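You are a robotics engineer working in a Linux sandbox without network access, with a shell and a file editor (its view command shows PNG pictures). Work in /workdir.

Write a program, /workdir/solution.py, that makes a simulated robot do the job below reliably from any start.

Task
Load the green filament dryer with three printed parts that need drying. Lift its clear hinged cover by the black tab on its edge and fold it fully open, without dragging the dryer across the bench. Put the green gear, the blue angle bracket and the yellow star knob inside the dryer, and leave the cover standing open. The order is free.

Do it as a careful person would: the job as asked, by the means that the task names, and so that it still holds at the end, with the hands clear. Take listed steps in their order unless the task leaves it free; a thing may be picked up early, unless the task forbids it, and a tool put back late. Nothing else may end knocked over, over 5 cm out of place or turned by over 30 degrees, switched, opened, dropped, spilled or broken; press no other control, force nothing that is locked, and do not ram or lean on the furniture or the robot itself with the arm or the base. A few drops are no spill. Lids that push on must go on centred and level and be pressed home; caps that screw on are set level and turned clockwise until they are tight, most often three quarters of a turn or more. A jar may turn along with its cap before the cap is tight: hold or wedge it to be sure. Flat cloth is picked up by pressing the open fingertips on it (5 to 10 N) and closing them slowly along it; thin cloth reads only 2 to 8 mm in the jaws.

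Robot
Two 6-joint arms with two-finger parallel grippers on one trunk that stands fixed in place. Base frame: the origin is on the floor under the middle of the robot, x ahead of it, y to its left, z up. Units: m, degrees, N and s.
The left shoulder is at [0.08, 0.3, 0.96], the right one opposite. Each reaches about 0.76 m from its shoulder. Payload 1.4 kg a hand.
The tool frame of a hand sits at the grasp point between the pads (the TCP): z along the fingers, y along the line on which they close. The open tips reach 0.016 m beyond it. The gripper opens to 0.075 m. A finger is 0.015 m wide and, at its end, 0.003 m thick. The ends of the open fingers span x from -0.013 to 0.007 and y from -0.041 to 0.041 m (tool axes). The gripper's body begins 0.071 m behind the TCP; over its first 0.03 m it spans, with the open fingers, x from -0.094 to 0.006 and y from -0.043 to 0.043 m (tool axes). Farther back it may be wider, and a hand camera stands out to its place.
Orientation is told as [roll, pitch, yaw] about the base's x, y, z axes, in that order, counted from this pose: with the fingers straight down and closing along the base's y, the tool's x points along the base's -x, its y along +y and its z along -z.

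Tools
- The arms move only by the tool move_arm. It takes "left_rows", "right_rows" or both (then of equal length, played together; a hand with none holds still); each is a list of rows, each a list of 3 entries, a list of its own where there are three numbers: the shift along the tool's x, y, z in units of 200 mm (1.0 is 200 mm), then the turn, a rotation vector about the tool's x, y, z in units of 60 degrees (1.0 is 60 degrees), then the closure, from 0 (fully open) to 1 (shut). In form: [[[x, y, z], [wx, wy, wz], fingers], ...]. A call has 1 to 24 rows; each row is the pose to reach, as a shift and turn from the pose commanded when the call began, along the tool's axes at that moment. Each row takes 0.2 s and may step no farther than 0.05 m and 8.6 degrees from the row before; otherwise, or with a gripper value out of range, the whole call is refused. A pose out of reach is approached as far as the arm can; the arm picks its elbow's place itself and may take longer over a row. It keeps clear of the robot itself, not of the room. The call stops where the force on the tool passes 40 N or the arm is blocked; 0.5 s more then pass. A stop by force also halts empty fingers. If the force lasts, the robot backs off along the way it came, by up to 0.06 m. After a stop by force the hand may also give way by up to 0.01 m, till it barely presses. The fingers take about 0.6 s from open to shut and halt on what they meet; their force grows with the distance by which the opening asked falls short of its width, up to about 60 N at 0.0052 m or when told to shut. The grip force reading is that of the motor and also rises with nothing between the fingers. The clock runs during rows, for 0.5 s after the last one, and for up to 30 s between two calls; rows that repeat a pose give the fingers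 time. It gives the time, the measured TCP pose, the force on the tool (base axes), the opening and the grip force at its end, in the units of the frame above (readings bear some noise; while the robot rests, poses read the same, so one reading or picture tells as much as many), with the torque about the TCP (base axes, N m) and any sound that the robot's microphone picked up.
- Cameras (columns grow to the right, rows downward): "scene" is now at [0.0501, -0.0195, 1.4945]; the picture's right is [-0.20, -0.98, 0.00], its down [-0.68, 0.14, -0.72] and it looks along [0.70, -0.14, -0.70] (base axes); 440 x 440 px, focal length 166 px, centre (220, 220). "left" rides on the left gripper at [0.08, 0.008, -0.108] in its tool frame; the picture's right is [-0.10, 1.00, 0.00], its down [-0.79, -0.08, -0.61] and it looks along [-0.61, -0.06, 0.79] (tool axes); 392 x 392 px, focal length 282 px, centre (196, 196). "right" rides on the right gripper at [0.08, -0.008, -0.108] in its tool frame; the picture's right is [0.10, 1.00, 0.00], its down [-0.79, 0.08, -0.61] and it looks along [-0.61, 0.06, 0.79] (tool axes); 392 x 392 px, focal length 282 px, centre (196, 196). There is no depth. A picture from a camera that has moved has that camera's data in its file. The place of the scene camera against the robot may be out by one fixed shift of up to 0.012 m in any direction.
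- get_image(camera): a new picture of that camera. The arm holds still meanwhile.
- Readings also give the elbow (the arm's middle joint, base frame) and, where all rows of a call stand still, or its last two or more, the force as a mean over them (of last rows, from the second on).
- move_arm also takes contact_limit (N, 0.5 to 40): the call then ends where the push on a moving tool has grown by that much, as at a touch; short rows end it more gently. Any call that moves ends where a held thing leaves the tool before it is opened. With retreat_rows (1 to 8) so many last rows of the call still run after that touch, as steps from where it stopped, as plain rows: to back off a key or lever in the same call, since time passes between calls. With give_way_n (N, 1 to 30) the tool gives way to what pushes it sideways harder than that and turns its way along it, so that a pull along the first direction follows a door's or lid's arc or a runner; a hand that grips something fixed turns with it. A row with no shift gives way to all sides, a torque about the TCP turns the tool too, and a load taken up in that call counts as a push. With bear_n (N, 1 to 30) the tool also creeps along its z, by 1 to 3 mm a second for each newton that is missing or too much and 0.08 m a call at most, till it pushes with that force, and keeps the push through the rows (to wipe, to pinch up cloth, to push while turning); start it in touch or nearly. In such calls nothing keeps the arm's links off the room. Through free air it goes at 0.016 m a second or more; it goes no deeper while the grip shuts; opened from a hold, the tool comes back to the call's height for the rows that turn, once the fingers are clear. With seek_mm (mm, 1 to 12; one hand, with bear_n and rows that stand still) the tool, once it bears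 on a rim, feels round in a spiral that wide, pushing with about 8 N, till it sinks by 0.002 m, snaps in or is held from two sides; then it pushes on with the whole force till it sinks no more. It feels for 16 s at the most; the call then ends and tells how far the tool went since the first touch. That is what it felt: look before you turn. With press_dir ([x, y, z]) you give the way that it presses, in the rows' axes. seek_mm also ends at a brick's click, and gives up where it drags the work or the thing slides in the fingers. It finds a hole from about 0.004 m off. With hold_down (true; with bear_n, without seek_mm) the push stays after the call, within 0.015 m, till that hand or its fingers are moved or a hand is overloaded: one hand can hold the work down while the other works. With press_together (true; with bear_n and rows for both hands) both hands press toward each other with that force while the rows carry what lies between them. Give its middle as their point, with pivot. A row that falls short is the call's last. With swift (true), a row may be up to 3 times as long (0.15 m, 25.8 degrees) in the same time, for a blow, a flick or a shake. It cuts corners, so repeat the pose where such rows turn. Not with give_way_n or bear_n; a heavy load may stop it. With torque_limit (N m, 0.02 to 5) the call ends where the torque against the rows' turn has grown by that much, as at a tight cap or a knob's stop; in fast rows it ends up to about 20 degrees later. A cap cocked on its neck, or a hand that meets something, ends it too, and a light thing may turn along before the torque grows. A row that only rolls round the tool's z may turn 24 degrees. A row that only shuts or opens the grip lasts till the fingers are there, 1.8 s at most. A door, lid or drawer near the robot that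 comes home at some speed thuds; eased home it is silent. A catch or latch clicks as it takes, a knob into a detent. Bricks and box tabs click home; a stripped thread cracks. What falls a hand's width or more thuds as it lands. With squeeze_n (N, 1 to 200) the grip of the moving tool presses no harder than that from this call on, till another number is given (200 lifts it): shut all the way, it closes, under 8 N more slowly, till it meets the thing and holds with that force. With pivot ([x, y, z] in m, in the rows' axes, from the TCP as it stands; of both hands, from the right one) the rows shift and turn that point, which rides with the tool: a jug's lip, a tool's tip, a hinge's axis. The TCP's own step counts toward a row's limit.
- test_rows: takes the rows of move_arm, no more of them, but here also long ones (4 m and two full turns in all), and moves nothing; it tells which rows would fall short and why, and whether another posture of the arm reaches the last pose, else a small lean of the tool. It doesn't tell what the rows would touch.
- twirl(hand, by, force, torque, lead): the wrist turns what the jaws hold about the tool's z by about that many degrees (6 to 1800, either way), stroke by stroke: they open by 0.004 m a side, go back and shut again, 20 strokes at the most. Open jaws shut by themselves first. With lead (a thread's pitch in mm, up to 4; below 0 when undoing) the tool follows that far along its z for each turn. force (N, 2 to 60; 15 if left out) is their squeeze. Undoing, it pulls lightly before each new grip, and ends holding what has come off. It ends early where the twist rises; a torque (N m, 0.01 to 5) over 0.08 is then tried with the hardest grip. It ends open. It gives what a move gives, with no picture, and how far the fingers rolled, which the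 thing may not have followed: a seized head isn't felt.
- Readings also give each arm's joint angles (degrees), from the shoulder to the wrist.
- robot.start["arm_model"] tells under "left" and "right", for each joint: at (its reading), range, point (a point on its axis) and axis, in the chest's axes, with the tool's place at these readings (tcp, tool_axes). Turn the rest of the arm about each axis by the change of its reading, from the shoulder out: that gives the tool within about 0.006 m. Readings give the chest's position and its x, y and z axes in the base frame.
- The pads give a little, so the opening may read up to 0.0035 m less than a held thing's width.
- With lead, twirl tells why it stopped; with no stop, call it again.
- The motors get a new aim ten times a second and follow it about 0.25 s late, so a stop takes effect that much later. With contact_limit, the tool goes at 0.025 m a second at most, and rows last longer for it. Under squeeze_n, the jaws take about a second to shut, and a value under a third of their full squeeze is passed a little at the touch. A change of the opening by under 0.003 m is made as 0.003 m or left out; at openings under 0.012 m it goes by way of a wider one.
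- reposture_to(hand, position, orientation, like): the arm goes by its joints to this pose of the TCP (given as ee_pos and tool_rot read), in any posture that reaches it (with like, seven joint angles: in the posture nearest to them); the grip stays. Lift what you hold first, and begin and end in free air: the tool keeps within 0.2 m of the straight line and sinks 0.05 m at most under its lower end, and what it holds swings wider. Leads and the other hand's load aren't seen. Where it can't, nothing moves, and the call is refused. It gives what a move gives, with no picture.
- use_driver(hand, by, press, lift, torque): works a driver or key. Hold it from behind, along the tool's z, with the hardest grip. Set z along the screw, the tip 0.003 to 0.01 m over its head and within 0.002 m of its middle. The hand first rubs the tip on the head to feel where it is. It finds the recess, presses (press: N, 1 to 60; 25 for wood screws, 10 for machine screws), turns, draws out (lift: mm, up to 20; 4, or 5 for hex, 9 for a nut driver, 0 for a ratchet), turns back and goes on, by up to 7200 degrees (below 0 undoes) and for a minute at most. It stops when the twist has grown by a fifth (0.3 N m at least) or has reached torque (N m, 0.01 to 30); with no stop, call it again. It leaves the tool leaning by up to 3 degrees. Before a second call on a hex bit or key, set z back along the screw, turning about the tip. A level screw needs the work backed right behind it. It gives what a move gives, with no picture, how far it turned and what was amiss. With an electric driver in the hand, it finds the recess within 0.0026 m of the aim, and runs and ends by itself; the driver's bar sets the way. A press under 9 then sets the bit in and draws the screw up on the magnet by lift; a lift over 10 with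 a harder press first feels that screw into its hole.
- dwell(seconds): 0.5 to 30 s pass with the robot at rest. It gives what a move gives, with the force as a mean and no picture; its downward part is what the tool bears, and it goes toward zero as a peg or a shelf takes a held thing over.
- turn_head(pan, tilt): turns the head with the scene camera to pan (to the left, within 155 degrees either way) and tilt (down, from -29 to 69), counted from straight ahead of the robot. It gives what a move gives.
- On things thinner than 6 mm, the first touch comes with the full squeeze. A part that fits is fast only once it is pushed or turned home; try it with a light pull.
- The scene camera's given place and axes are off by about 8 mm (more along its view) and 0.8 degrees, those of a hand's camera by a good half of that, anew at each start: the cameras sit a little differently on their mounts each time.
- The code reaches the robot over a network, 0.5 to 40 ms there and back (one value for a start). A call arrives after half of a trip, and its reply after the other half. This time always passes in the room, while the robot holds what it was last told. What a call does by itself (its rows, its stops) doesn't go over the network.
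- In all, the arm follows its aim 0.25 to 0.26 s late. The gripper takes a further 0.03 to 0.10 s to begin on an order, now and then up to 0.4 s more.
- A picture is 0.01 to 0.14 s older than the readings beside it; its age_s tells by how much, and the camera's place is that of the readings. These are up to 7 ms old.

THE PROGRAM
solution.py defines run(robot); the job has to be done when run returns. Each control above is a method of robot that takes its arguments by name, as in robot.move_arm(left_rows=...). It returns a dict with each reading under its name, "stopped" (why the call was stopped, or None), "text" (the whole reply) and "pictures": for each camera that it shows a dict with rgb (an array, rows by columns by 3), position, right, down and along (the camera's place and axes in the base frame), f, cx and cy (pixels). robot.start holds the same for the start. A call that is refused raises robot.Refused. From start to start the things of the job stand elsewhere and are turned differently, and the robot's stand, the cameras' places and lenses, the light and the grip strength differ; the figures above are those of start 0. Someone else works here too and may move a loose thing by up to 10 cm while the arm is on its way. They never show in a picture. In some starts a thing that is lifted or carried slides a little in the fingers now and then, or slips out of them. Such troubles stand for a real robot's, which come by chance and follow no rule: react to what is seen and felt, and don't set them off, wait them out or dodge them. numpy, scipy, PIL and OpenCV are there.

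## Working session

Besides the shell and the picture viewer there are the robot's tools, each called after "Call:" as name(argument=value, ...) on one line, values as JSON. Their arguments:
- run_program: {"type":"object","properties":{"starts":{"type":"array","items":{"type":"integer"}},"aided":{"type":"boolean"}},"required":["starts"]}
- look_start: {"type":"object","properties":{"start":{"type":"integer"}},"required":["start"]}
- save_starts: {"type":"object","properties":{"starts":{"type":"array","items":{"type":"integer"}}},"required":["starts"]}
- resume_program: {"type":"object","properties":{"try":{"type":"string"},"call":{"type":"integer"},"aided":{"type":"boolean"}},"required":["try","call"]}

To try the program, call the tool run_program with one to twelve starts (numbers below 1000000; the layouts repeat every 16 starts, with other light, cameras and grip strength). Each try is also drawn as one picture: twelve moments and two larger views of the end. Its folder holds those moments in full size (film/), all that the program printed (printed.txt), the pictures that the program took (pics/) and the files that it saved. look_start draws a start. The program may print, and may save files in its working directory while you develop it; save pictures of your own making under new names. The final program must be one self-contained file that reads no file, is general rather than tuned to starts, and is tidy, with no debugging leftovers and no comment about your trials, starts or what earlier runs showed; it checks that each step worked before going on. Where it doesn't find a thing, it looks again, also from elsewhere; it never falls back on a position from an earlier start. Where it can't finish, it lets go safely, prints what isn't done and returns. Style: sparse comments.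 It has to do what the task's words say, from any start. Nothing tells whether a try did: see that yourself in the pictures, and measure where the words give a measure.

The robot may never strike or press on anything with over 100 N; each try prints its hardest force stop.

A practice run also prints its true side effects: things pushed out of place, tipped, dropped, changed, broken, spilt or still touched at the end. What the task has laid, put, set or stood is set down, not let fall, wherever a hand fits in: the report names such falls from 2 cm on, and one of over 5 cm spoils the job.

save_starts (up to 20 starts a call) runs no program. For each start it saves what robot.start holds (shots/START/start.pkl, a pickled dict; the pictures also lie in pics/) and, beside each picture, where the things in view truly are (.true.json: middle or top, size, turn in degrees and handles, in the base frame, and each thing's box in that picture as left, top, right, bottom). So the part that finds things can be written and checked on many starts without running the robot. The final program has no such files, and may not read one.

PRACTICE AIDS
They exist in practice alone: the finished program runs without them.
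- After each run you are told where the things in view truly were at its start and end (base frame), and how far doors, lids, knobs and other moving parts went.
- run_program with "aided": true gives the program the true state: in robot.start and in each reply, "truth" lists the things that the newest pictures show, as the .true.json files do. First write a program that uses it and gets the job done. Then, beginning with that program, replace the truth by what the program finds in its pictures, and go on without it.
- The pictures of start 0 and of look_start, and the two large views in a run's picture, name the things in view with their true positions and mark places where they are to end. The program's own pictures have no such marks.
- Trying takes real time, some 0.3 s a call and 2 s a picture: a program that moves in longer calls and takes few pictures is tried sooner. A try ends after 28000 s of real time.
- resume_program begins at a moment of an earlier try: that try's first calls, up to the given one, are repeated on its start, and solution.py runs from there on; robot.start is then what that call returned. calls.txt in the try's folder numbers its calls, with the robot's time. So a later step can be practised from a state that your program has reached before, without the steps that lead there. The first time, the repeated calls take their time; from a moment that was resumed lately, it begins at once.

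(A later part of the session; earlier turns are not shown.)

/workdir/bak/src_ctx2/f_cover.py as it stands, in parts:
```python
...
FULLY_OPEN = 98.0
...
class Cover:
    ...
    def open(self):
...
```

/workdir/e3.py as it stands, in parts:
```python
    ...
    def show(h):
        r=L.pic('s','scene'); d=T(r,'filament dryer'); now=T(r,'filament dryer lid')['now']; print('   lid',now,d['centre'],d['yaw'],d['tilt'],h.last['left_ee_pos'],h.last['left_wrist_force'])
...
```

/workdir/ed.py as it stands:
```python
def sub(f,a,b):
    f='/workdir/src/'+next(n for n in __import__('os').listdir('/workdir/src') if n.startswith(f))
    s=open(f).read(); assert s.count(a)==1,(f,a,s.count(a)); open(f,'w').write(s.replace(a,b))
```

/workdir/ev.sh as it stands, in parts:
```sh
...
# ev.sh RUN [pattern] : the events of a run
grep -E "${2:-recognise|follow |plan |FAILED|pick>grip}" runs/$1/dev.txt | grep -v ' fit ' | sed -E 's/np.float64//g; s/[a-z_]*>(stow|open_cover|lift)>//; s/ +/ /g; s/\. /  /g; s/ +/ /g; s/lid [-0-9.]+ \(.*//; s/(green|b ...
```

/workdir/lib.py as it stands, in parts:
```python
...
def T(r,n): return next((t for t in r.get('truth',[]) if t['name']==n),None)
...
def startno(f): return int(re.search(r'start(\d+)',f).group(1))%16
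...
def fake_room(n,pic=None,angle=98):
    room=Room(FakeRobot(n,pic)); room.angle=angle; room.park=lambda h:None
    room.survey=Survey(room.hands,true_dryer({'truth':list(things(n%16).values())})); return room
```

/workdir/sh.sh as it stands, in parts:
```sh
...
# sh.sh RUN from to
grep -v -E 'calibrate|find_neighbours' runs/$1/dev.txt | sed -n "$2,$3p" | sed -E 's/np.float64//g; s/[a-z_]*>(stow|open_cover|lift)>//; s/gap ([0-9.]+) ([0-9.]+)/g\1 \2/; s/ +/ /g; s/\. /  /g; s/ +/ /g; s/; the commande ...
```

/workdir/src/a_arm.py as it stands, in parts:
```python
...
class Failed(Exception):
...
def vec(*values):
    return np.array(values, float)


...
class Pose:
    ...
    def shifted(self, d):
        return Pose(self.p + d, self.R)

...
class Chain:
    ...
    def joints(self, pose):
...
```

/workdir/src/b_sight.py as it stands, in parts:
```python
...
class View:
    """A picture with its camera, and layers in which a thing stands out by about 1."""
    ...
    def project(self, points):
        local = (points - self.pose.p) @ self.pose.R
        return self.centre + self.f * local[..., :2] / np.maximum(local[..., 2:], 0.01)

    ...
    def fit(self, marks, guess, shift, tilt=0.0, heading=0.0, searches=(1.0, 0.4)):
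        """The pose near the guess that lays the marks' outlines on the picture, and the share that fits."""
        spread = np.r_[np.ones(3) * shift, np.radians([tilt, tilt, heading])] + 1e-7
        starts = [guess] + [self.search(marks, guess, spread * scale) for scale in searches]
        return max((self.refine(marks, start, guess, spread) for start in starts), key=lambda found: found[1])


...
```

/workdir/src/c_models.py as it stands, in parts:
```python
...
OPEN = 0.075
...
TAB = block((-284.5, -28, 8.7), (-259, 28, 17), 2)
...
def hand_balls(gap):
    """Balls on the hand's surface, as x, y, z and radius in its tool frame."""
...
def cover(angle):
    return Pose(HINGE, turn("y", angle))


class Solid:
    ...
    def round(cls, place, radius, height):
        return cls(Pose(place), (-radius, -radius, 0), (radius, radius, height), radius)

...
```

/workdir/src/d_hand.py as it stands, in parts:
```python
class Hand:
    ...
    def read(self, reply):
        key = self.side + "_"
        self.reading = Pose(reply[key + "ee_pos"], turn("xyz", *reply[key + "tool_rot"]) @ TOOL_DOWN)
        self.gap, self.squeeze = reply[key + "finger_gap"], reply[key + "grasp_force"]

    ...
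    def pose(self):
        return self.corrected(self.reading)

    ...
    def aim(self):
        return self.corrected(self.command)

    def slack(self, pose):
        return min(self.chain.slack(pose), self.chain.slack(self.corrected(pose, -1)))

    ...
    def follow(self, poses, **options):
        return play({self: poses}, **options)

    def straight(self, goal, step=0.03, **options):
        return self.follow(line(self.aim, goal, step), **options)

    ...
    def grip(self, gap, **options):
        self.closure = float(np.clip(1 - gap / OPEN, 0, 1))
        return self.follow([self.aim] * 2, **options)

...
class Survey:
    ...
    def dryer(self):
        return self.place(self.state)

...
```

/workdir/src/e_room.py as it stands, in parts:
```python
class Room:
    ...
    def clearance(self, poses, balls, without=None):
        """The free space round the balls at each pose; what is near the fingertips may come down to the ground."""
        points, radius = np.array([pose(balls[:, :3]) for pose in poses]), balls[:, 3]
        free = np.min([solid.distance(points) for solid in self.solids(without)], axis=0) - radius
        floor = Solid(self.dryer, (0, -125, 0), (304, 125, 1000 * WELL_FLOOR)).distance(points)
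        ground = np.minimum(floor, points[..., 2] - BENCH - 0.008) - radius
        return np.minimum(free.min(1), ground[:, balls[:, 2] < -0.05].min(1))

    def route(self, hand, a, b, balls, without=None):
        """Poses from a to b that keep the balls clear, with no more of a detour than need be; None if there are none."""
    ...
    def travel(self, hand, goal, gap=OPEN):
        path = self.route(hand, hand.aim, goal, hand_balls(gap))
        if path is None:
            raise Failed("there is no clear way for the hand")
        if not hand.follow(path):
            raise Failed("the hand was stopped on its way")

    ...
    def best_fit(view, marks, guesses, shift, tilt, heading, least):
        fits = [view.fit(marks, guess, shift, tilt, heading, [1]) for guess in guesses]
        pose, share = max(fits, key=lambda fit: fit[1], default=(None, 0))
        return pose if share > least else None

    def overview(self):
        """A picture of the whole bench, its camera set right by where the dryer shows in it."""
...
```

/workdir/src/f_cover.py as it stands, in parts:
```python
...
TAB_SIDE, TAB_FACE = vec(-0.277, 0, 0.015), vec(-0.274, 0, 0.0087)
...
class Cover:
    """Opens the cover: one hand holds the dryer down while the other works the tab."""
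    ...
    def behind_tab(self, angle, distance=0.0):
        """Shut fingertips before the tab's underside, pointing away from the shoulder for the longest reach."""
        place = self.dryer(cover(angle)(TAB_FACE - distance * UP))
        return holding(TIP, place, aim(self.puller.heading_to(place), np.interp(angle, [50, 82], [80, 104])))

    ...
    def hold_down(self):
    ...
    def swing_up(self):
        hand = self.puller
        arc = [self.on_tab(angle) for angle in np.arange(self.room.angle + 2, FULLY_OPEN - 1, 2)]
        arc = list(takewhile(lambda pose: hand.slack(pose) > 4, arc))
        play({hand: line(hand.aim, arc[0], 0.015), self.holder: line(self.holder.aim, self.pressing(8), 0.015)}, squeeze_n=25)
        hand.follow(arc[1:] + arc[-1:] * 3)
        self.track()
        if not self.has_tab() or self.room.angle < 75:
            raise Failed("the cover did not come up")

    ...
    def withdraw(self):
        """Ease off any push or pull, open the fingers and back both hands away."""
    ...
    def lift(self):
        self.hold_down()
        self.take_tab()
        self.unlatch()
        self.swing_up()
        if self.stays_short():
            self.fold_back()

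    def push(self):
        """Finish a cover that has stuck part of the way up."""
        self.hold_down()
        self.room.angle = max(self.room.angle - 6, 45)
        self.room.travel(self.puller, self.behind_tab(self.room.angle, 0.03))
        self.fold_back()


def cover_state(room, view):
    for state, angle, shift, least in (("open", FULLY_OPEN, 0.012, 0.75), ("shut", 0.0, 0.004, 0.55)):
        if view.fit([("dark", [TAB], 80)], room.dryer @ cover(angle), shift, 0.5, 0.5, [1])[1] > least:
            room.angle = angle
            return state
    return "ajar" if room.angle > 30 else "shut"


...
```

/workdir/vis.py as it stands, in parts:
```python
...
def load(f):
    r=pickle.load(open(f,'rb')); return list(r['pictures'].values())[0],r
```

Call:
run_program(starts=[7,8,4,1], aided=true)

```text
start 7: the program crashed; ended at 164 s after 98 calls; force stops 0; side effects: none; picture: runs/021_start7/film.png
truly, at the start (base frame, m): filament dryer lid middle [0.581, -0.004, 0.955], turned to -0.0 degrees (shut 0.0, open 98.0); plastic gear middle [0.45, -0.223, 0.858], turned 92.0 degrees; filament dryer well top [0.586, -0.005, 0.88], turned -97.0 degrees; yellow knob middle [0.607, 0.217, 0.867], turned 154.0 degrees; filament dryer middle [0.564, -0.002, 0.885], turned -97.0 degrees; plywood blank middle [0.404, -0.31, 0.853], turned -91.0 degrees; plywood blank middle [0.404, -0.422, 0.853], turned -87.0 degrees; laser engraver switch middle [0.478, -0.23, 0.905], turned to -7.0 degrees (shut -7.0, open 7.0); filament spool middle [0.469, 0.405, 0.882], turned 157.0 degrees; filament dryer switch middle [0.417, 0.106, 0.882], turned to -7.0 degrees (shut -7.0, open 7.0); filament dryer heat dial middle [0.393, -0.066, 0.878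], turned to 0.0 degrees (shut 0.0, open 120.0); plywood blank middle [0.404, -0.534, 0.853], turned -93.0 degrees; filament printer stop key middle [0.576, 0.452, 0.88], slid to -0.0 (shut 0.0, open 0.002); laser engraver lid middle [0.707, -0.41, 0.987], turned to 0.0 degrees (shut 0.0, open 88.0)
truly, at the end (base frame, m): filament dryer lid middle [0.724, -0.022, 1.061], turned to 79.3 degrees (shut 0.0, open 98.0); plastic gear middle [0.45, -0.223, 0.858], turned 92.0 degrees; filament dryer well top [0.586, -0.005, 0.88], turned -97.0 degrees; plastic bracket middle [0.433, 0.187, 0.868], turned -171.0 degrees; yellow knob middle [0.607, 0.217, 0.867], turned 154.0 degrees; filament dryer middle [0.564, -0.002, 0.885], turned -97.0 degrees; plywood blank middle [0.404, -0.534, 0.853], turned -93.0 degrees; plywood blank middle [0.404, -0.422, 0.853], turned -87.0 degrees; laser engraver stop key middle [0.481, -0.52, 0.905], slid to -0.0 (shut 0.0, open 0.002); laser engraver start key middle [0.481, -0.47, 0.905], slid to -0.0 (shut 0.0, open 0.002); filament spool middle [0.469, 0.405, 0.882], turned 157.0 degrees; plywood blank middle [0.404, -0.31, 0.853], turned -91.0 degrees; filament printer stop key middle [0.576, 0.452, 0.88], slid to -0.0 (shut 0.0, open 0.002); laser engraver switch middle [0.478, -0.23, 0.905], turned to -7.0 degrees (shut -7.0, open 7.0)
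truly, parts that move: filament dryer lid turns from 0 (shut) to 98 (open) degrees: -0 at the start, -0 to 79.3 on the way, 79.3 at the end; laser engraver switch turns from -7 (shut) to 7 (open) degrees: -7 at the start, -7 to -7 on the way, -7 at the end; filament dryer switch turns from -7 (shut) to 7 (open) degrees: -7 at the start, -7 to -7 on the way, -7 at the end; filament dryer heat dial turns from 0 (shut) to 120 (open) degrees: 0 at the start, 0 to 0 on the way, 0 at the end; filament printer stop key slides from 0 (shut) to 2 (open) mm: -0 at the start, -0 to -0 on the way, -0 at the end; laser engraver lid turns from 0 (shut) to 88 (open) degrees: 0 at the start, 0 to 0 on the way, 0 at the end; laser engraver start key slides from 0 (shut) to 2 (open) mm: -0 at the start, -0 to -0 on the way, -0 at the end; laser engraver stop key slides from 0 (shut) to 2 (open) mm: -0 at the start, -0 to -0 on the way, -0 at the end
state shut 0.0
state ajar 79.4
F: there is no clear way for the hand
state ajar 73.4
F: there is no clear way for the hand
state ajar 67.4
F: there is no clear way for the hand
state ajar 61.4
F: the cover is not open: there is no clear way for the hand
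Traceback (most recent call last):
  File "solution.py", line 1331, in run
    spy=Spy(robot); _run(spy); print('calls',spy.n,'pics',spy.pics,'clock',spy.last['clock'])
                    ~~~~^^^^^
  File "solution.py", line 1352, in _run
    room=Room(robot); room.start(); open_cover(room)
                                    ~~~~~~~~~~^^^^^^
  File "solution.py", line 949, in open_cover
    raise Failed(f"the cover is not open: {trouble}")
<run_path>.Failed: the cover is not open: there is no clear way for the hand

start 8: the program crashed; ended at 159 s after 92 calls; force stops 0; side effects: none; picture: runs/021_start8/film.png
truly, at the start (base frame, m): filament dryer lid middle [0.57, 0.0, 0.955], turned to -0.0 degrees (shut 0.0, open 98.0); plastic gear middle [0.452, -0.207, 0.858], turned 10.0 degrees; plastic bracket middle [0.371, 0.19, 0.868], turned 156.0 degrees; yellow knob middle [0.604, 0.176, 0.867], turned -48.0 degrees; filament dryer middle [0.553, 0.0, 0.885], turned -90.0 degrees; plywood blank middle [0.404, -0.31, 0.853], turned -91.0 degrees; plywood blank middle [0.404, -0.422, 0.853], turned -87.0 degrees; filament spool middle [0.469, 0.405, 0.882], turned 157.0 degrees; filament dryer switch middle [0.394, 0.09, 0.882], turned to -7.0 degrees (shut -7.0, open 7.0); filament dryer heat dial middle [0.391, -0.084, 0.878], turned to 0.0 degrees (shut 0.0, open 120.0); plywood blank middle [0.404, -0.534, 0.853], turned -93.0 degrees; laser engraver lid middle [0.707, -0.41, 0.987], turned to 0.0 degrees (shut 0.0, open 88.0)
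truly, at the end (base frame, m): filament dryer lid middle [0.696, 0.0, 1.061], turned to 71.7 degrees (shut 0.0, open 98.0); plastic gear middle [0.452, -0.207, 0.858], turned 10.0 degrees; filament dryer well top [0.575, 0.0, 0.88], turned -90.0 degrees; plastic bracket middle [0.371, 0.19, 0.868], turned 156.0 degrees; yellow knob middle [0.604, 0.176, 0.867], turned -48.0 degrees; filament dryer middle [0.553, 0.0, 0.885], turned -90.0 degrees; plywood blank middle [0.404, -0.534, 0.853], turned -93.0 degrees; plywood blank middle [0.404, -0.422, 0.853], turned -87.0 degrees; filament spool middle [0.469, 0.405, 0.882], turned 157.0 degrees; laser engraver stop key middle [0.481, -0.52, 0.905], slid to -0.0 (shut 0.0, open 0.002); laser engraver start key middle [0.481, -0.47, 0.905], slid to -0.0 (shut 0.0, open 0.002); plywood blank middle [0.404, -0.31, 0.853], turned -91.0 degrees; laser engraver switch middle [0.478, -0.23, 0.905], turned to -7.0 degrees (shut -7.0, open 7.0)
truly, parts that move: filament dryer lid turns from 0 (shut) to 98 (open) degrees: -0 at the start, -0 to 77.3 on the way, 71.7 at the end; filament dryer switch turns from -7 (shut) to 7 (open) degrees: -7 at the start, -7 to -7 on the way, -7 at the end; filament dryer heat dial turns from 0 (shut) to 120 (open) degrees: 0 at the start, 0 to 0 on the way, 0 at the end; laser engraver lid turns from 0 (shut) to 88 (open) degrees: 0 at the start, 0 to 0 on the way, 0 at the end; laser engraver switch turns from -7 (shut) to 7 (open) degrees: -7 at the start, -7 to -7 on the way, -7 at the end; laser engraver start key slides from 0 (shut) to 2 (open) mm: -0 at the start, -0 to -0 on the way, -0 at the end; laser engraver stop key slides from 0 (shut) to 2 (open) mm: -0 at the start, -0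 to -0 on the way, -0 at the end
state shut 0.0
state ajar 78.7
F: there is no clear way for the hand
state ajar 72.7
F: there is no clear way for the hand
state ajar 66.7
F: there is no clear way for the hand
state ajar 60.7
F: the cover is not open: there is no clear way for the hand
Traceback (most recent call last):
  File "solution.py", line 1331, in run
    spy=Spy(robot); _run(spy); print('calls',spy.n,'pics',spy.pics,'clock',spy.last['clock'])
                    ~~~~^^^^^
  File "solution.py", line 1352, in _run
    room=Room(robot); room.start(); open_cover(room)
                                    ~~~~~~~~~~^^^^^^
  File "solution.py", line 949, in open_cover
    raise Failed(f"the cover is not open: {trouble}")
<run_path>.Failed: the cover is not open: there is no clear way for the hand

start 4: the program ran to its end; ended at 77 s after 49 calls; force stops 0; side effects: none; picture: runs/021_start4/film.png
truly, at the start (base frame, m): filament dryer lid middle [0.52, -0.05, 0.955], turned to -0.0 degrees (shut 0.0, open 98.0); plastic gear middle [0.38, -0.25, 0.858], turned -172.0 degrees; filament dryer well top [0.525, -0.05, 0.88], turned -90.0 degrees; plastic bracket middle [0.332, 0.12, 0.868], turned -2.0 degrees; yellow knob middle [0.542, 0.178, 0.867], turned -144.0 degrees; filament dryer middle [0.503, -0.05, 0.885], turned -90.0 degrees; plywood blank middle [0.354, -0.36, 0.853], turned -91.0 degrees; laser engraver switch middle [0.428, -0.28, 0.905], turned to -7.0 degrees (shut -7.0, open 7.0); filament spool middle [0.419, 0.355, 0.882], turned 157.0 degrees; filament dryer heat dial middle [0.341, -0.134, 0.878], turned to 0.0 degrees (shut 0.0, open 120.0); plywood blank middle [0.354, -0.472, 0.853], turned -87.0 degrees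; filament dryer switch middle [0.344, 0.04, 0.882], turned to -7.0 degrees (shut -7.0, open 7.0); plywood blank middle [0.354, -0.584, 0.853], turned -93.0 degrees; filament printer bed middle [0.629, 0.53, 0.928], slid to 0.0 (shut -0.085, open 0.015); filament dryer plug middle [0.77, -0.05, 0.871], turned -90.0 degrees; laser engraver lid middle [0.657, -0.46, 0.987], turned to 0.0 degrees (shut 0.0, open 88.0)
truly, at the end (base frame, m): filament dryer lid middle [0.663, -0.05, 1.061], turned to 78.8 degrees (shut 0.0, open 98.0); plastic gear middle [0.38, -0.25, 0.858], turned -172.0 degrees; filament dryer well top [0.525, -0.05, 0.88], turned -90.0 degrees; plastic bracket middle [0.332, 0.12, 0.868], turned -2.0 degrees; yellow knob middle [0.542, 0.178, 0.867], turned -144.0 degrees; filament dryer middle [0.503, -0.05, 0.885], turned -90.0 degrees; plywood blank middle [0.354, -0.472, 0.853], turned -87.0 degrees; plywood blank middle [0.354, -0.584, 0.853], turned -93.0 degrees; laser engraver start key middle [0.431, -0.52, 0.905], slid to -0.0 (shut 0.0, open 0.002); laser engraver stop key middle [0.431, -0.57, 0.905], slid to -0.0 (shut 0.0, open 0.002); plywood blank middle [0.354, -0.36, 0.853], turned -91.0 degrees; filament spool middle [0.419, 0.355, 0.882], turned 157.0 degrees; laser engraver switch middle [0.428, -0.28, 0.905], turned to -7.0 degrees (shut -7.0, open 7.0); filament printer switch middle [0.523, 0.665, 0.874], turned to -7.0 degrees (shut -7.0, open 7.0); filament dryer heat dial middle [0.341, -0.134, 0.878], turned to 0.0 degrees (shut 0.0, open 120.0); filament printer bed middle [0.629, 0.53, 0.928], slid to 0.0 (shut -0.085, open 0.015)
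truly, parts that move: filament dryer lid turns from 0 (shut) to 98 (open) degrees: -0 at the start, -0 to 79.7 on the way, 78.8 at the end; laser engraver switch turns from -7 (shut) to 7 (open) degrees: -7 at the start, -7 to -7 on the way, -7 at the end; filament dryer heat dial turns from 0 (shut) to 120 (open) degrees: 0 at the start, 0 to 0 on the way, 0 at the end; filament dryer switch turns from -7 (shut) to 7 (open) degrees: -7 at the start, -7 to -7 on the way, -7 at the end; filament printer bed slides from -85 (shut) to 15 (open) mm: 0 at the start, 0 to 0 on the way, 0 at the end; laser engraver lid turns from 0 (shut) to 88 (open) degrees: 0 at the start, 0 to 0 on the way, 0 at the end; filament printer print head slides from -90 (shut) to 90 (open) mm: 0 at the start, 0 to 0 on the way, 0 at the end; filament printer switch turns from -7 (shut) to 7 (open) degrees: -7 at the start, -7 to -7 on the way, -7 at the end
state shut 0.0
state open 98.0
calls 49 pics 11 clock 77.1

start 1: the program ran to its end; ended at 76 s after 48 calls; force stops 0; side effects: none; picture: runs/021_start1/film.png
truly, at the start (base frame, m): filament dryer lid middle [0.57, 0.05, 0.955], turned to -0.0 degrees (shut 0.0, open 98.0); plastic gear middle [0.455, -0.146, 0.858], turned -150.0 degrees; filament dryer well top [0.575, 0.05, 0.88], turned -90.0 degrees; plastic bracket middle [0.497, 0.227, 0.868], turned 94.0 degrees; yellow knob middle [0.596, 0.216, 0.867], turned 33.0 degrees; filament dryer middle [0.553, 0.05, 0.885], turned -90.0 degrees; plywood blank middle [0.404, -0.26, 0.853], turned -91.0 degrees; plywood blank middle [0.404, -0.372, 0.853], turned -87.0 degrees; filament dryer switch middle [0.394, 0.14, 0.882], turned to -7.0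 degrees (shut -7.0, open 7.0); filament spool middle [0.469, 0.455, 0.882], turned 157.0 degrees; plywood blank middle [0.404, -0.484, 0.853], turned -93.0 degrees; laser engraver switch middle [0.478, -0.18, 0.905], turned to -7.0 degrees (shut -7.0, open 7.0); laser engraver start key middle [0.481, -0.42, 0.905], slid to -0.0 (shut 0.0, open 0.002); filament dryer heat dial middle [0.391, -0.034, 0.878], turned to 0.0 degrees (shut 0.0, open 120.0); laser engraver lid middle [0.707, -0.36, 0.987], turned to 0.0 degrees (shut 0.0, open 88.0); filament printer bed middle [0.679, 0.63, 0.928], slid to 0.0 (shut -0.085, open 0.015)
truly, at the end (base frame, m): filament dryer lid middle [0.713, 0.05, 1.061], turned to 79.0 degrees (shut 0.0, open 98.0); plastic gear middle [0.455, -0.146, 0.858], turned -150.0 degrees; filament dryer well top [0.575, 0.05, 0.88], turned -90.0 degrees; plastic bracket middle [0.497, 0.227, 0.868], turned 94.0 degrees; yellow knob middle [0.596, 0.216, 0.867], turned 33.0 degrees; filament dryer middle [0.553, 0.05, 0.885], turned -90.0 degrees; plywood blank middle [0.404, -0.484, 0.853], turned -93.0 degrees; filament spool middle [0.469, 0.455, 0.882], turned 157.0 degrees; plywood blank middle [0.404, -0.372, 0.853], turned -87.0 degrees; laser engraver stop key middle [0.481, -0.47, 0.905], slid to -0.0 (shut 0.0, open 0.002); laser engraver start key middle [0.481, -0.42, 0.905], slid to -0.0 (shut 0.0, open 0.002); plywood blank middle [0.404, -0.26, 0.853], turned -91.0 degrees
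truly, parts that move: filament dryer lid turns from 0 (shut) to 98 (open) degrees: -0 at the start, -0 to 79 on the way, 79 at the end; filament dryer switch turns from -7 (shut) to 7 (open) degrees: -7 at the start, -7 to -7 on the way, -7 at the end; laser engraver switch turns from -7 (shut) to 7 (open) degrees: -7 at the start, -7 to -7 on the way, -7 at the end; laser engraver start key slides from 0 (shut) to 2 (open) mm: -0 at the start, -0 to -0 on the way, -0 at the end; filament dryer heat dial turns from 0 (shut) to 120 (open) degrees: 0 at the start, 0 to 0 on the way, 0 at the end; laser engraver lid turns from 0 (shut) to 88 (open) degrees: 0 at the start, 0 to 0 on the way, 0 at the end; filament printer bed slides from -85 (shut) to 15 (open) mm: 0 at the start, 0 to 0 on the way, 0 at the end; filament printer start key slides from 0 (shut) to 2 (open) mm: -0 at the start, -0 to -0 on the way, -0 at the end
state shut 0.0
state open 98.0
calls 48 pics 11 clock 76.2
```

```bash
cd /workdir; cp -r src bak/src_r021; ls runs/021_start4 runs/021_start7 | head -90 | tr '\n' ' '; for r in 4 1 7 8; do echo; grep -E "cover_state" runs/021_start$r/dev.txt | sed -E 's/ +/ /g' | cut -c1-170; done; cat lib.py mont.py
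```

```text
runs/021_start4: calls.txt dev.txt film film.png fit001.jpg fit002.jpg fit003.jpg fit004.jpg fit005.jpg fit006.jpg fit007.jpg fit008.jpg fit009.jpg fit010.jpg fit011.jpg fit016.jpg fit017.jpg fit020.jpg fit021.jpg fit022.jpg fit024.jpg fit025.jpg fit026.jpg fit027.jpg fit028.jpg fit029.jpg fit030.jpg fit031.jpg fit032.jpg fit033.jpg fit038.jpg fit039.jpg fit042.jpg fit043.jpg fit045.jpg p001_left.pkl p002_right.pkl p003_left.pkl p004_right.pkl p005_scene.pkl p006_left.pkl p007_left.pkl p008_right.pkl p009_right.pkl p010_right.pkl p011_scene.pkl pics printed.txt solution.py  runs/021_start7: calls.txt dev.txt film film.png fit001.jpg fit002.jpg fit003.jpg fit004.jpg fit005.jpg fit006.jpg fit007.jpg fit008.jpg fit012.jpg fit016.jpg fit017.jpg fit019.jpg fit020.jpg fit021.jpg fit023.jpg fit024.jpg fit025.jpg fit026.jpg fit027.jpg fit028.jpg fit029.jpg fit032.jpg fit037.jpg fit038.jpg fit040.jpg fit041.jpg fit042.jpg fit044.jpg fit045.jpg fit046.jpg fit047.jpg fit050.jpg fit055.jpg fit056.jpg 
 fit 23 _run>open_cover>cover_state>cover_state dark share 0.00 at [ 0.6583 -0.0429 0.92 ] moved [0. 0. 0.] [0. 0. 0.]
 fit 24 _run>open_cover>cover_state>cover_state dark share 0.99 at [ 0.657 -0.0427 0.9197] moved [-1.3 0.3 -0.3] [-0. -0. -0.]
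 fit 45 _run>open_cover>cover_state>cover_state dark share 0.91 at [ 0.6453 -0.0572 0.8877] moved [-16. -2.3 -32.3] [ 0. -0.1 -0. ]

 fit 22 _run>open_cover>cover_state>cover_state dark share 0.35 at [0.7059 0.0606 0.876 ] moved [-22.5 3.5 -44. ] [-0. -0.1 0. ]
 fit 23 _run>open_cover>cover_state>cover_state dark share 1.00 at [0.7268 0.0572 0.9192] moved [-1.6 0.1 -0.8] [ 0. -0.1 -0. ]
 fit 43 _run>open_cover>cover_state>cover_state dark share 1.00 at [0.694 0.0586 0.8911] moved [-13.6 5.6 -28.9] [-0. -0.1 0. ]

 fit 22 _run>open_cover>cover_state>cover_state dark share 0.33 at [ 0.7192 -0.0204 0.9263] moved [ 3.5 -3.6 6.3] [0. 0. 0.]
 fit 23 _run>open_cover>cover_state>cover_state dark share 0.88 at [ 0.7152 -0.0163 0.9196] moved [-0.5 0.6 -0.4] [-0. -0. -0.]
 fit 43 _run>open_cover>cover_state>cover_state dark share 0.34 at [ 0.7262 -0.0247 0.9274] moved [ 4.3 -3.9 7.4] [0. 0. 0.]
 fit 44 _run>open_cover>cover_state>cover_state dark share 0.38 at [ 0.7306 -0.0221 0.9251] moved [ 8.7 -1.2 5.1] [0. 0.4 0. ]
 fit 61 _run>open_cover>cover_state>cover_state dark share 0.31 at [ 0.7387 -0.0199 0.9368] moved [16.4 1.6 16.8] [-0. 0.1 0. ]
 fit 62 _run>open_cover>cover_state>cover_state dark share 0.39 at [ 0.7307 -0.0235 0.9254] moved [ 8.4 -2. 5.4] [0.1 0.4 0.1]
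 fit 79 _run>open_cover>cover_state>cover_state dark share 0.32 at [ 0.7269 -0.0253 0.9271] moved [ 4.3 -3.4 7.1] [0. 0. 0.]
 fit 80 _run>open_cover>cover_state>cover_state dark share 0.40 at [ 0.731 -0.0238 0.9253] moved [ 8.4 -1.9 5.3] [0.1 0.4 0.1]
 fit 97 _run>open_cover>cover_state>cover_state dark share 0.33 at [ 0.727 -0.0261 0.9271] moved [ 4.1 -3.7 7.1] [-0. 0. 0.]
 fit 98 _run>open_cover>cover_state>cover_state dark share 0.40 at [ 0.7315 -0.0237 0.9251] moved [ 8.6 -1.4 5.1] [0.1 0.4 0. ]

 fit 21 _run>open_cover>cover_state>cover_state dark share 0.37 at [ 0.6937 -0.0098 0.876 ] moved [-22.7 -2.5 -44. ] [ 0. -0.1 -0. ]
 fit 22 _run>open_cover>cover_state>cover_state dark share 1.00 at [ 0.7149 -0.0065 0.9192] moved [-1.5 0.7 -0.8] [-0. -0.1 -0. ]
 fit 43 _run>open_cover>cover_state>cover_state dark share 0.55 at [0.6829 0.0104 0.8693] moved [-27.5 1.6 -50.7] [-0. -0.1 0. ]
 fit 44 _run>open_cover>cover_state>cover_state dark share 0.02 at [0.7118 0.0085 0.921 ] moved [ 1.5 -0.4 1. ] [0. 0.1 0. ]
 fit 60 _run>open_cover>cover_state>cover_state dark share 0.55 at [0.6868 0.0161 0.8696] moved [-27.4 1.1 -50.4] [-0. -0.1 0. ]
 fit 61 _run>open_cover>cover_state>cover_state dark share 0.00 at [0.7148 0.0149 0.9203] moved [ 0.5 -0.1 0.3] [0. 0. 0.]
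 fit 77 _run>open_cover>cover_state>cover_state dark share 0.54 at [0.688 0.0179 0.8696] moved [-27.4 1.2 -50.4] [-0. -0.1 0. ]
 fit 78 _run>open_cover>cover_state>cover_state dark share 0.01 at [0.7159 0.0165 0.9204] moved [ 0.6 -0.2 0.4] [0. 0. 0.]
 fit 94 _run>open_cover>cover_state>cover_state dark share 0.54 at [0.6885 0.0187 0.8696] moved [-27.4 1.1 -50.4] [-0. -0.1 0. ]
 fit 95 _run>open_cover>cover_state>cover_state dark share 0.01 at [0.717 0.0175 0.9207] moved [ 1.1 -0.1 0.7] [0. 0.1 0. ]
import glob
from vis import *
for _f in sorted(glob.glob('/workdir/src/*.py')): exec(compile(open(_f).read(),_f,'exec'))
STARTS=(0,1,3,4,6,7,9,10,13,14)
def T(r,n): return next((t for t in r.get('truth',[]) if t['name']==n),None)
def true_dryer(r):
    lid=T(r,'filament dryer lid'); piv=np.array(lid['pivot']); ax=lid['axis']; hd=np.array(lid['handles'][0])
    yaw=np.degrees(np.arctan2(piv[1]-hd[1],piv[0]-hd[0])) if lid['now']<5 else np.degrees(np.arctan2(-ax[0],ax[1])); return Pose(piv,turn('z',yaw))@Pose([-0.304,0,-0.071])
def overlay(v,marks,pose,k=2,im=None,reach=2.5):
    if im is None: im=cv2.resize(v.rgb,None,fx=k,fy=k,interpolation=cv2.INTER_CUBIC)
    P,n,e,c,seen=v.edges(marks,pose,reach); px=v.project(pose(P))
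    for a,b,w,s,nn in zip(px,e,c,seen,n):
        if s<0.5: continue
        ok=w>0.5 and abs((a-b)@nn)<1.2
        cv2.circle(im,tuple(np.int32(((a+.5)*k-.5)*16)),14,(255,0,255) if ok else (0,255,255),-1,cv2.LINE_AA,4)
    return im
def things(s):
    th={}
    for c in('scene','left','right'):
        for t in json.load(open(f'/workdir/shots/{s}/pics/000_{c}.true.json'))['things']: th[t['name']]=t
    return th
def chains(s):
    st=pickle.load(open(f'/workdir/shots/{s}/start.pkl','rb'))
    return {k:Chain(st['arm_model'][k],st['chest position']) for k in('left','right')}

SCENES=[sorted(glob.glob(f'/workdir/runs/015_start{s}/*scene.pkl'))[-1] for s in(1,7,14,5)]+[f'/workdir/runs/009_start{s}/scene.pkl' for s in STARTS]
def wire(v,pieces,pose,im,k,col=(255,0,255)):
    for pc in pieces:
        px=v.project(pose(pc)); h=cv2.convexHull(np.int32(((px+.5)*k-.5)*16)); cv2.polylines(im,[h],True,col,1,cv2.LINE_AA,4)
    return im
import re
def startno(f): return int(re.search(r'start(\d+)',f).group(1))%16
def true_engraver(s):
    t=things(s); 
    if 'laser engraver lid' in t: pv=t['laser engraver lid']['pivot']
    return Pose([pv[0]-0.89+0.484,pv[1],BENCH])
class FakeRobot:
    def __init__(s,n,pic=None): s.start=pickle.load(open(f'/workdir/shots/{n%16}/start.pkl','rb')); s.pic=pic
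    def get_image(s,camera): return {'pictures':{camera:s.pic}}
def fake_room(n,pic=None,angle=98):
    room=Room(FakeRobot(n,pic)); room.angle=angle; room.park=lambda h:None
    room.survey=Survey(room.hands,true_dryer({'truth':list(things(n%16).values())})); return room
import sys
from PIL import Image, ImageDraw
def mont(files,out,cols=4,size=None):
    ims=[Image.open(f).convert('RGB') for f in files]
    s=size or max(i.size[0] for i in ims)
    W=Image.new('RGB',(cols*s,((len(ims)+cols-1)//cols)*s))
    for k,(im,f) in enumerate(zip(ims,files)):
        im=im.resize((s,int(s*im.size[1]/im.size[0])),Image.BICUBIC); ImageDraw.Draw(im).text((2,2),'/'.join(f.split('/')[-3:])[-34:],fill=(255,0,255))
        W.paste(im,((k%cols)*s,(k//cols)*s))
    W.save(out)
if __name__=='__main__':
    mont(sys.argv[4:],sys.argv[1],int(sys.argv[2]),int(sys.argv[3]))
```

```bash
cd /workdir; grep -E "swing_up|stays_short|fold_back|withdraw" runs/021_start8/dev.txt | sed -E 's/np.float64//g; s/[a-z_]*>(stow|open_cover|lift)>//; s/gap ([0-9.]+) ([0-9.]+)/g\1 \2/; s/ +/ /g; s/\. /  /g; s/ +/ /g; s/\(\[.*//' | cut -c1-150 | head -12; python3 - <<'EOF'
import pickle,glob,cv2,numpy as np
ims=[]
for r in ['021_start4','021_start1','021_start7','021_start8','019_start4','019_start1','017_start7','018_start8']:
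    fs=sorted(glob.glob(f'runs/{r}/p*_scene.pkl'))
    d=pickle.load(open(fs[1],'rb')); im=d['pictures']['scene']['rgb']
    ims.append(cv2.resize(im[60:340,80:360],None,fx=1.6,fy=1.6,interpolation=cv2.INTER_CUBIC))
cv2.imwrite('pics/m.png',np.vstack([np.hstack(ims[:4]),np.hstack(ims[4:])])[...,::-1])
EOF
```

```text
34 r 45.9 lift>swing_up [0.437 0.009 1.004] e [1 1 8.] F [-5 -5 -2.] g0.0559 27.3 lid 13.6 
34 l 45.9 lift>swing_up [0.417 0.11 0.935] e [ 20 -11 37.] F [-4 3 10.] g0.0 41.8 lid 13.6 
36 r 54.4 lift>swing_up [0.664 0.02 1.196] e [-6 10 4.] F [-7 -4 -2.] g0.0559 24.6 lid 77.3 
37 r 55.6 lift>stays_short>grip [0.666 0.012 1.198] e [-4 2 6.] F [-4 -2 -0.] g0.0747 0.1 lid 77.2 
38 r 56.5 withdraw>grip [0.666 0.012 1.198] e [-4 2 6.] F [-4 -2 -1.] g0.0747 0.1 lid 77.2 
39 r 57.5 withdraw [0.668 0.012 1.205] e [-3 2 3.] F [-9 -6 -5.] g0.0747 0.5 lid 77.2 
40 r 58.8 withdraw [0.619 0.011 1.209] e [ 3 2 -5.] F [9 5 2.] g0.0747 0.1 lid 71.7 
41 l 60.2 withdraw [0.417 0.11 0.938] e [1 0 3.] F [-0 1 0.] g0.0 41.7 lid 71.7 
42 l 61.1 withdraw [0.415 0.111 0.939] e [-2 1 -6.] F [-1 0 -2.] g0.0 41.8 lid 71.7 
43 l 62.7 withdraw [0.366 0.11 0.991] e [4 1 1.] F [2 0 0.] g0.0 41.5 lid 71.7 
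57 l 95.6 withdraw>grip [0.199 0.524 1.05 ] e [0 2 0.] F [ 0 -0 -2.] g0.0751 0.1 lid 71.7 
58 r 96.7 withdraw [ 0.424 -0.093 0.936] e [-0 2 1.] F [-3 -3 -0.] g0.0 13.9 lid 71.7 
```

View /workdir/pics/m.png

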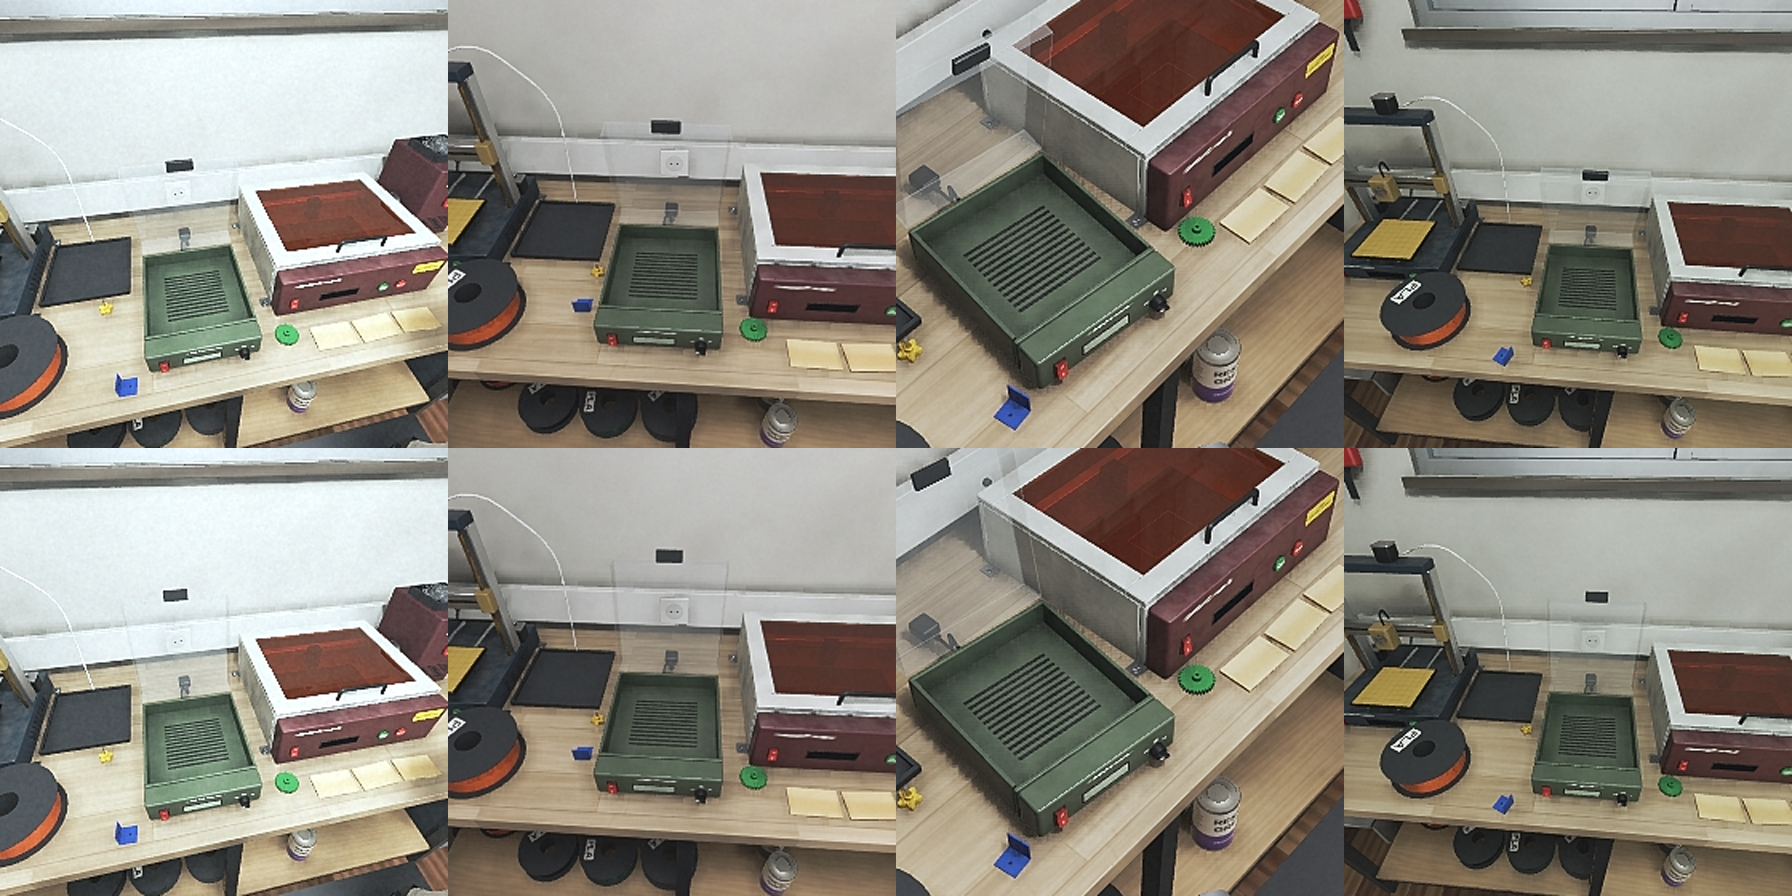

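```bash
cd /workdir; cat > /tmp/e.py <<'EOF'
from ed import sub
s=open('src/f_cover.py').read()
i=s.index('def cover_state')
s=s[:i]+'''def cover_angle(room, view):
    """How far the cover stands open, by where on its arc the tab shows; as last known if it does not show."""
    guesses = [room.dryer @ cover(angle) for angle in np.linspace(0, FULLY_OPEN, 12)]
    seen = room.best_fit(view, [("dark", [TAB], 80)], guesses, 0.005, 0.3, 0.3, 0.6)
    if not seen:
        return room.angle
    arc = np.array([room.dryer(cover(angle)(TAB_SIDE)) for angle in range(int(FULLY_OPEN) + 1)])
    angle = np.linalg.norm(view.project(arc) - view.project(seen(TAB_SIDE)), axis=1).argmin()
    return FULLY_OPEN if angle > FULLY_OPEN - 8 else 0.0 if angle < 15 else float(angle)


def open_cover(room):
    """Returns a view of the bench with the cover standing open."""
    trouble = "it does not stay open"
    for attempt in range(5):
        view = room.overview()
        room.angle = cover_angle(room, view)
        if room.angle == FULLY_OPEN:
            return view
        if attempt < 4:
            job = Cover(room)
            try:
                job.push() if room.angle > 15 else job.lift()
            except Failed as reason:
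                trouble = reason
            job.withdraw()
    raise Failed(f"the cover is not open: {trouble}")
'''
open('src/f_cover.py','w').write(s)
sub('f','''        hand.follow(arc[1:] + arc[-1:] * 3)
''','''        hand.follow(arc[1:] + arc[-1:] * 3)
        hand.straight(hand.aim.shifted((hand.pose.p - hand.aim.p) * vec(0, 1, 1)))
''')
EOF
python3 /tmp/e.py; cat > t11.py <<'EOF'
from lib import *
import time
fs=[f for f in sorted(glob.glob('runs/01[5-9]*/p*_scene.pkl')+glob.glob('runs/02*/p*_scene.pkl'))]
for f in fs[int(sys.argv[1])::2]:
    d=pickle.load(open(f,'rb')); lid=T(d,'filament dryer lid')
    if not lid: continue
    n=startno(f); room=fake_room(n,d['pictures']['scene'],0); room.find_neighbours=lambda v:None
    room.views=lambda:[View(d['pictures']['scene'])]
    try: view=room.overview()
    except Failed: print(f,'no dryer'); continue
    t=time.time()
    fits=[view.fit([("dark",[TAB],80)],room.dryer@cover(a),0.005,0.3,0.3,[1]) for a in np.linspace(0,98,12)]
    arc=np.array([room.dryer(cover(a)(TAB_SIDE)) for a in range(-10,115)])
    res=sorted([(round(float(s),2),int(np.linalg.norm(view.project(arc)-view.project(p(TAB_SIDE)),axis=1).argmin())-10) for p,s in fits],reverse=True)
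    other=next((r for r in res if abs(r[1]-res[0][1])>4),None)
    print(f[5:-10],lid['now'],res[0],other,'<<<' if abs(res[0][1]-lid['now'])>3 or res[0][0]<0.75 else '',flush=True)
EOF
export OMP_NUM_THREADS=1; (python3 t11.py 0 > /tmp/a0 & python3 t11.py 1 > /tmp/a1; wait); cat /tmp/a0 /tmp/a1 | sort | sed 's/_start/:/' | paste - - - | cut -c1-200
```

```text
Traceback (most recent call last):
  File "/workdir/t11.py", line 4, in <module>
    for f in fs[int(sys.argv[1])::2]:
                    ^^^
NameError: name 'sys' is not defined. Did you forget to import 'sys'?
Traceback (most recent call last):
  File "/workdir/t11.py", line 4, in <module>
    for f in fs[int(sys.argv[1])::2]:
                    ^^^
NameError: name 'sys' is not defined. Did you forget to import 'sys'?
```

```bash
cd /workdir; cat > t12.py <<'EOF'
from lib import *
for n in (7,8,4,1,0):
  for ang in (55,65,75,83):
    room=fake_room(n,None,ang); c=Cover(room); h=c.puller
    out=[]
    for d in (0.03,0.06):
        g=c.behind_tab(ang-4,d)
        r=room.route(h,h.parked,g,hand_balls(OPEN))
        out.append((round(h.chain.slack(g)),round(room.clearance([g],hand_balls(OPEN))[0],3),r and len(r)))
    print(n,ang,h.side,out,h.chain.joints(g).round())
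EOF
python3 t12.py 2>&1 | sed 's/np.float64//g'
```

```text
7 55 right [(73, (0.015), None), (68, (0.044), 26)] [34.  5. 93.  1.  0.  0.]
7 65 right [(68, (0.017), None), (68, (0.044), 26)] [32.  9. 89. -6.  0.  0.]
7 75 right [(62, (0.019), None), (61, (0.047), 27)] [ 30.  15.  83. -14.   0.  -0.]
7 83 right [(56, (0.018), 30), (54, (0.047), 28)] [ 28.  21.  77. -20.  -0.   0.]
8 55 left [(73, (0.018), 25), (65, (0.047), 25)] [-35.   3.  96.   0.   0.  -0.]
8 65 left [(71, (0.02), 25), (68, (0.048), 26)] [-33.   7.  91.  -6.  -0.  -0.]
8 75 left [(64, (0.022), 27), (60, (0.05), 27)] [-31.  13.  85. -14.  -0.   0.]
8 83 left [(57, (0.022), 30), (54, (0.051), 28)] [-29.  20.  78. -20.  -0.  -0.]
4 55 right [(59, (0.019), 21), (51, (0.048), 22)] [ 33. -13. 110.   2.  -0.  -0.]
4 65 right [(63, (0.022), 22), (55, (0.049), 23)] [ 31.  -8. 106.  -6.   0.   0.]
4 75 right [(61, (0.023), 23), (59, (0.052), 24)] [ 29.  -1. 101. -16.  -0.   0.]
4 83 right [(53, (0.023), 24), (50, (0.052), 25)] [ 27.   6.  96. -24.  -0.   0.]
1 55 left [(68, (0.021), 22), (59, (0.049), 23)] [-30.  -3. 102.   1.  -0.  -0.]
1 65 left [(71, (0.023), 23), (64, (0.051), 24)] [-28.   1.  97.  -7.  -0.   0.]
1 75 left [(62, (0.025), 25), (59, (0.053), 25)] [-26.   8.  91. -15.  -0.  -0.]
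1 83 left [(56, (0.024), 25), (52, (0.053), 27)] [-25.  15.  85. -22.   0.   0.]
0 55 left [(74, (0.018), 25), (65, (0.047), 25)] [-35.   3.  96.   1.  -0.  -0.]
0 65 left [(71, (0.02), 25), (68, (0.048), 26)] [-33.   7.  91.  -6.   0.  -0.]
0 75 left [(64, (0.022), 27), (60, (0.05), 27)] [-31.  13.  85. -14.   0.  -0.]
0 83 left [(57, (0.022), 30), (54, (0.051), 28)] [-29.  20.  78. -20.  -0.  -0.]
```

```bash
cd /workdir; cat > /tmp/e.py <<'EOF'
from ed import sub
sub('f','''                self.puller.grip(OPEN)
                return True
''','''                self.puller.grip(OPEN)
                self.puller.straight(self.puller.aim @ Pose([0, 0, -0.035]), 0.012)
                return True
''')
sub('f','''        hand.straight(hand.aim @ Pose([0, 0, -0.035]), 0.012)
        hand.grip(0, squeeze_n=45)
''','''        hand.grip(0, squeeze_n=45)
''')
sub('f','''        self.hold_down()
        self.room.angle = max(self.room.angle - 6, 45)
        self.room.travel(self.puller, self.behind_tab(self.room.angle, 0.03))
''','''        self.room.angle -= 3
        self.room.travel(self.puller, self.behind_tab(self.room.angle, 0.06))
''')
EOF
python3 /tmp/e.py; sed -i 's/^import time/import time,sys/' t11.py
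export OMP_NUM_THREADS=1; (python3 t11.py 0 > /tmp/a0 & python3 t11.py 1 > /tmp/a1; wait); cat /tmp/a0 /tmp/a1 | sort | sed 's/_start/:/' | paste - - - | cut -c1-200
```

```text
015:1/p003 -0.0 (1.0, -1) (0.82, 53) 	015:1/p009 98.0 (1.0, 103) (0.79, 54) <<<	015:14/p003 -0.0 (0.92, 0) (0.8, 17) 
015:14/p009 98.0 (1.0, 101) (0.84, 12) 	015:5/p003 -0.0 (1.0, -1) (0.55, 46) 	015:5/p009 98.0 (0.9, 104) (0.55, 57) <<<
015:7/p003 -0.0 (0.88, 0) (0.52, 77) 	015:7/p009 98.0 (1.0, 99) (0.79, 13) 	016:0/p003 -0.0 (1.0, 0) (0.54, 46) 
016:0/p009 98.0 (0.85, 106) (0.83, 55) <<<	016:0/p029 98.0 (0.88, 106) (0.83, 55) <<<	016:0/p040 98.0 (0.93, 106) (0.83, 56) <<<
016:0/p051 98.0 (0.85, 107) (0.83, 56) <<<	016:0/p062 98.0 (0.91, 106) (0.82, 55) <<<	016:0/p073 98.0 (0.98, 106) (0.82, 55) <<<
016:0/p084 98.0 (0.91, 106) (0.83, 55) <<<	016:0/p095 98.0 (0.85, 106) (0.82, 55) <<<	017:14/p005 -0.0 (0.91, 0) (0.79, 17) 
017:14/p011 98.0 (1.0, 101) (0.84, 13) 	017:14/p034 98.0 (1.0, 101) (0.83, 20) 	017:3/p005 -0.0 (1.0, -1) (0.85, 55) 
017:3/p011 98.0 (1.0, 101) (0.77, 55) 	017:3/p027 98.0 (1.0, 101) (0.76, 55) 	017:7/p005 -0.0 (0.88, 0) (0.54, 77) 
017:7/p011 98.0 (1.0, 99) (0.79, 13) 	017:7/p027 98.0 (1.0, 99) (0.48, 6) 	017:9/p005 -0.0 (0.98, 0) (0.86, 54) 
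017:9/p011 98.0 (1.0, 101) (0.83, 55) 	017:9/p048 98.0 (1.0, 101) (0.83, 55) 	017:9/p070 98.0 (1.0, 101) (0.83, 55) 
018:11/p005 -0.0 (1.0, 0) (0.56, 45) 	018:11/p011 98.0 (0.96, 102) (0.58, 6) <<<	018:11/p027 98.0 (0.96, 102) (0.61, 7) <<<
018:2/p005 -0.0 (1.0, 0) (0.67, 44) 	018:2/p011 98.0 (0.99, 102) (0.77, 54) <<<	018:2/p027 98.0 (0.99, 102) (0.79, 54) <<<
018:8/p005 -0.0 (1.0, -1) (0.83, 54) 	018:8/p011 98.0 (1.0, 102) (0.81, 55) <<<	018:8/p027 98.0 (1.0, 102) (0.81, 55) <<<
018:9/p005 -0.0 (0.99, 0) (0.85, 54) 	018:9/p011 98.0 (1.0, 101) (0.83, 55) 	018:9/p030 98.0 (1.0, 101) (0.83, 55) 
019:1/p005 -0.0 (1.0, -1) (0.82, 53) 	019:1/p011 98.0 (1.0, 103) (0.78, 54) <<<	019:1/p035 98.0 (1.0, 103) (0.79, 54) <<<
019:10/p005 -0.0 (1.0, 0) (0.84, 54) 	019:10/p011 98.0 (1.0, 105) (0.83, 55) <<<	019:10/p030 98.0 (1.0, 104) (0.82, 55) <<<
019:12/p005 -0.0 (1.0, 0) (0.65, 44) 	019:12/p011 98.0 (1.0, 102) (0.54, 56) <<<	019:12/p027 98.0 (1.0, 102) (0.62, 6) <<<
019:13/p005 -0.0 (1.0, 0) (0.61, 45) 	019:13/p011 98.0 (1.0, 102) (0.52, 28) <<<	019:13/p027 98.0 (1.0, 102) (0.54, 6) <<<
019:15/p005 -0.0 (1.0, -1) (0.84, 54) 	019:15/p011 98.0 (1.0, 102) (0.84, 54) <<<	019:15/p027 98.0 (1.0, 103) (0.84, 54) <<<
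019:4/p005 -0.0 (1.0, 0) (0.53, 46) 	019:4/p011 98.0 (1.0, 101) (0.58, 57) 	019:4/p027 98.0 (1.0, 102) (0.63, 57) <<<
019:5/p005 -0.0 (1.0, -1) (0.54, 46) 	019:5/p011 98.0 (0.9, 104) (0.56, 57) <<<	019:5/p030 98.0 (0.9, 114) (0.48, 57) <<<
019:6/p005 -0.0 (0.95, 0) (0.49, 58) 	019:6/p011 98.0 (1.0, 103) (0.5, 27) <<<	019:6/p027 98.0 (1.0, 103) (0.7, 7) <<<
020:12/p005 -0.0 (1.0, 0) (0.65, 44) 	021:1/p005 -0.0 (1.0, -1) (0.82, 53) 	021:1/p011 79.0 (1.0, 81) (0.77, 54) 
021:4/p005 -0.0 (1.0, 0) (0.53, 46) 	021:4/p011 78.8 (0.99, 80) (0.58, 13) 	021:7/p005 -0.0 (0.88, 0) (0.48, 77) 
021:7/p011 79.3 (1.0, 80) (0.78, 13) 	021:7/p014 79.3 (1.0, 80) (0.78, 13) 	021:7/p017 79.3 (1.0, 80) (0.78, 13) 
021:7/p020 79.3 (1.0, 80) (0.78, 13) 	021:8/p005 -0.0 (1.0, -1) (0.83, 54) 	021:8/p011 71.7 (0.9, 72) (0.81, 55) 
021:8/p014 71.7 (0.88, 72) (0.82, 55) 	021:8/p017 71.7 (0.85, 72) (0.82, 55) 	021:8/p020 71.7 (0.88, 72) (0.81, 55) 
```

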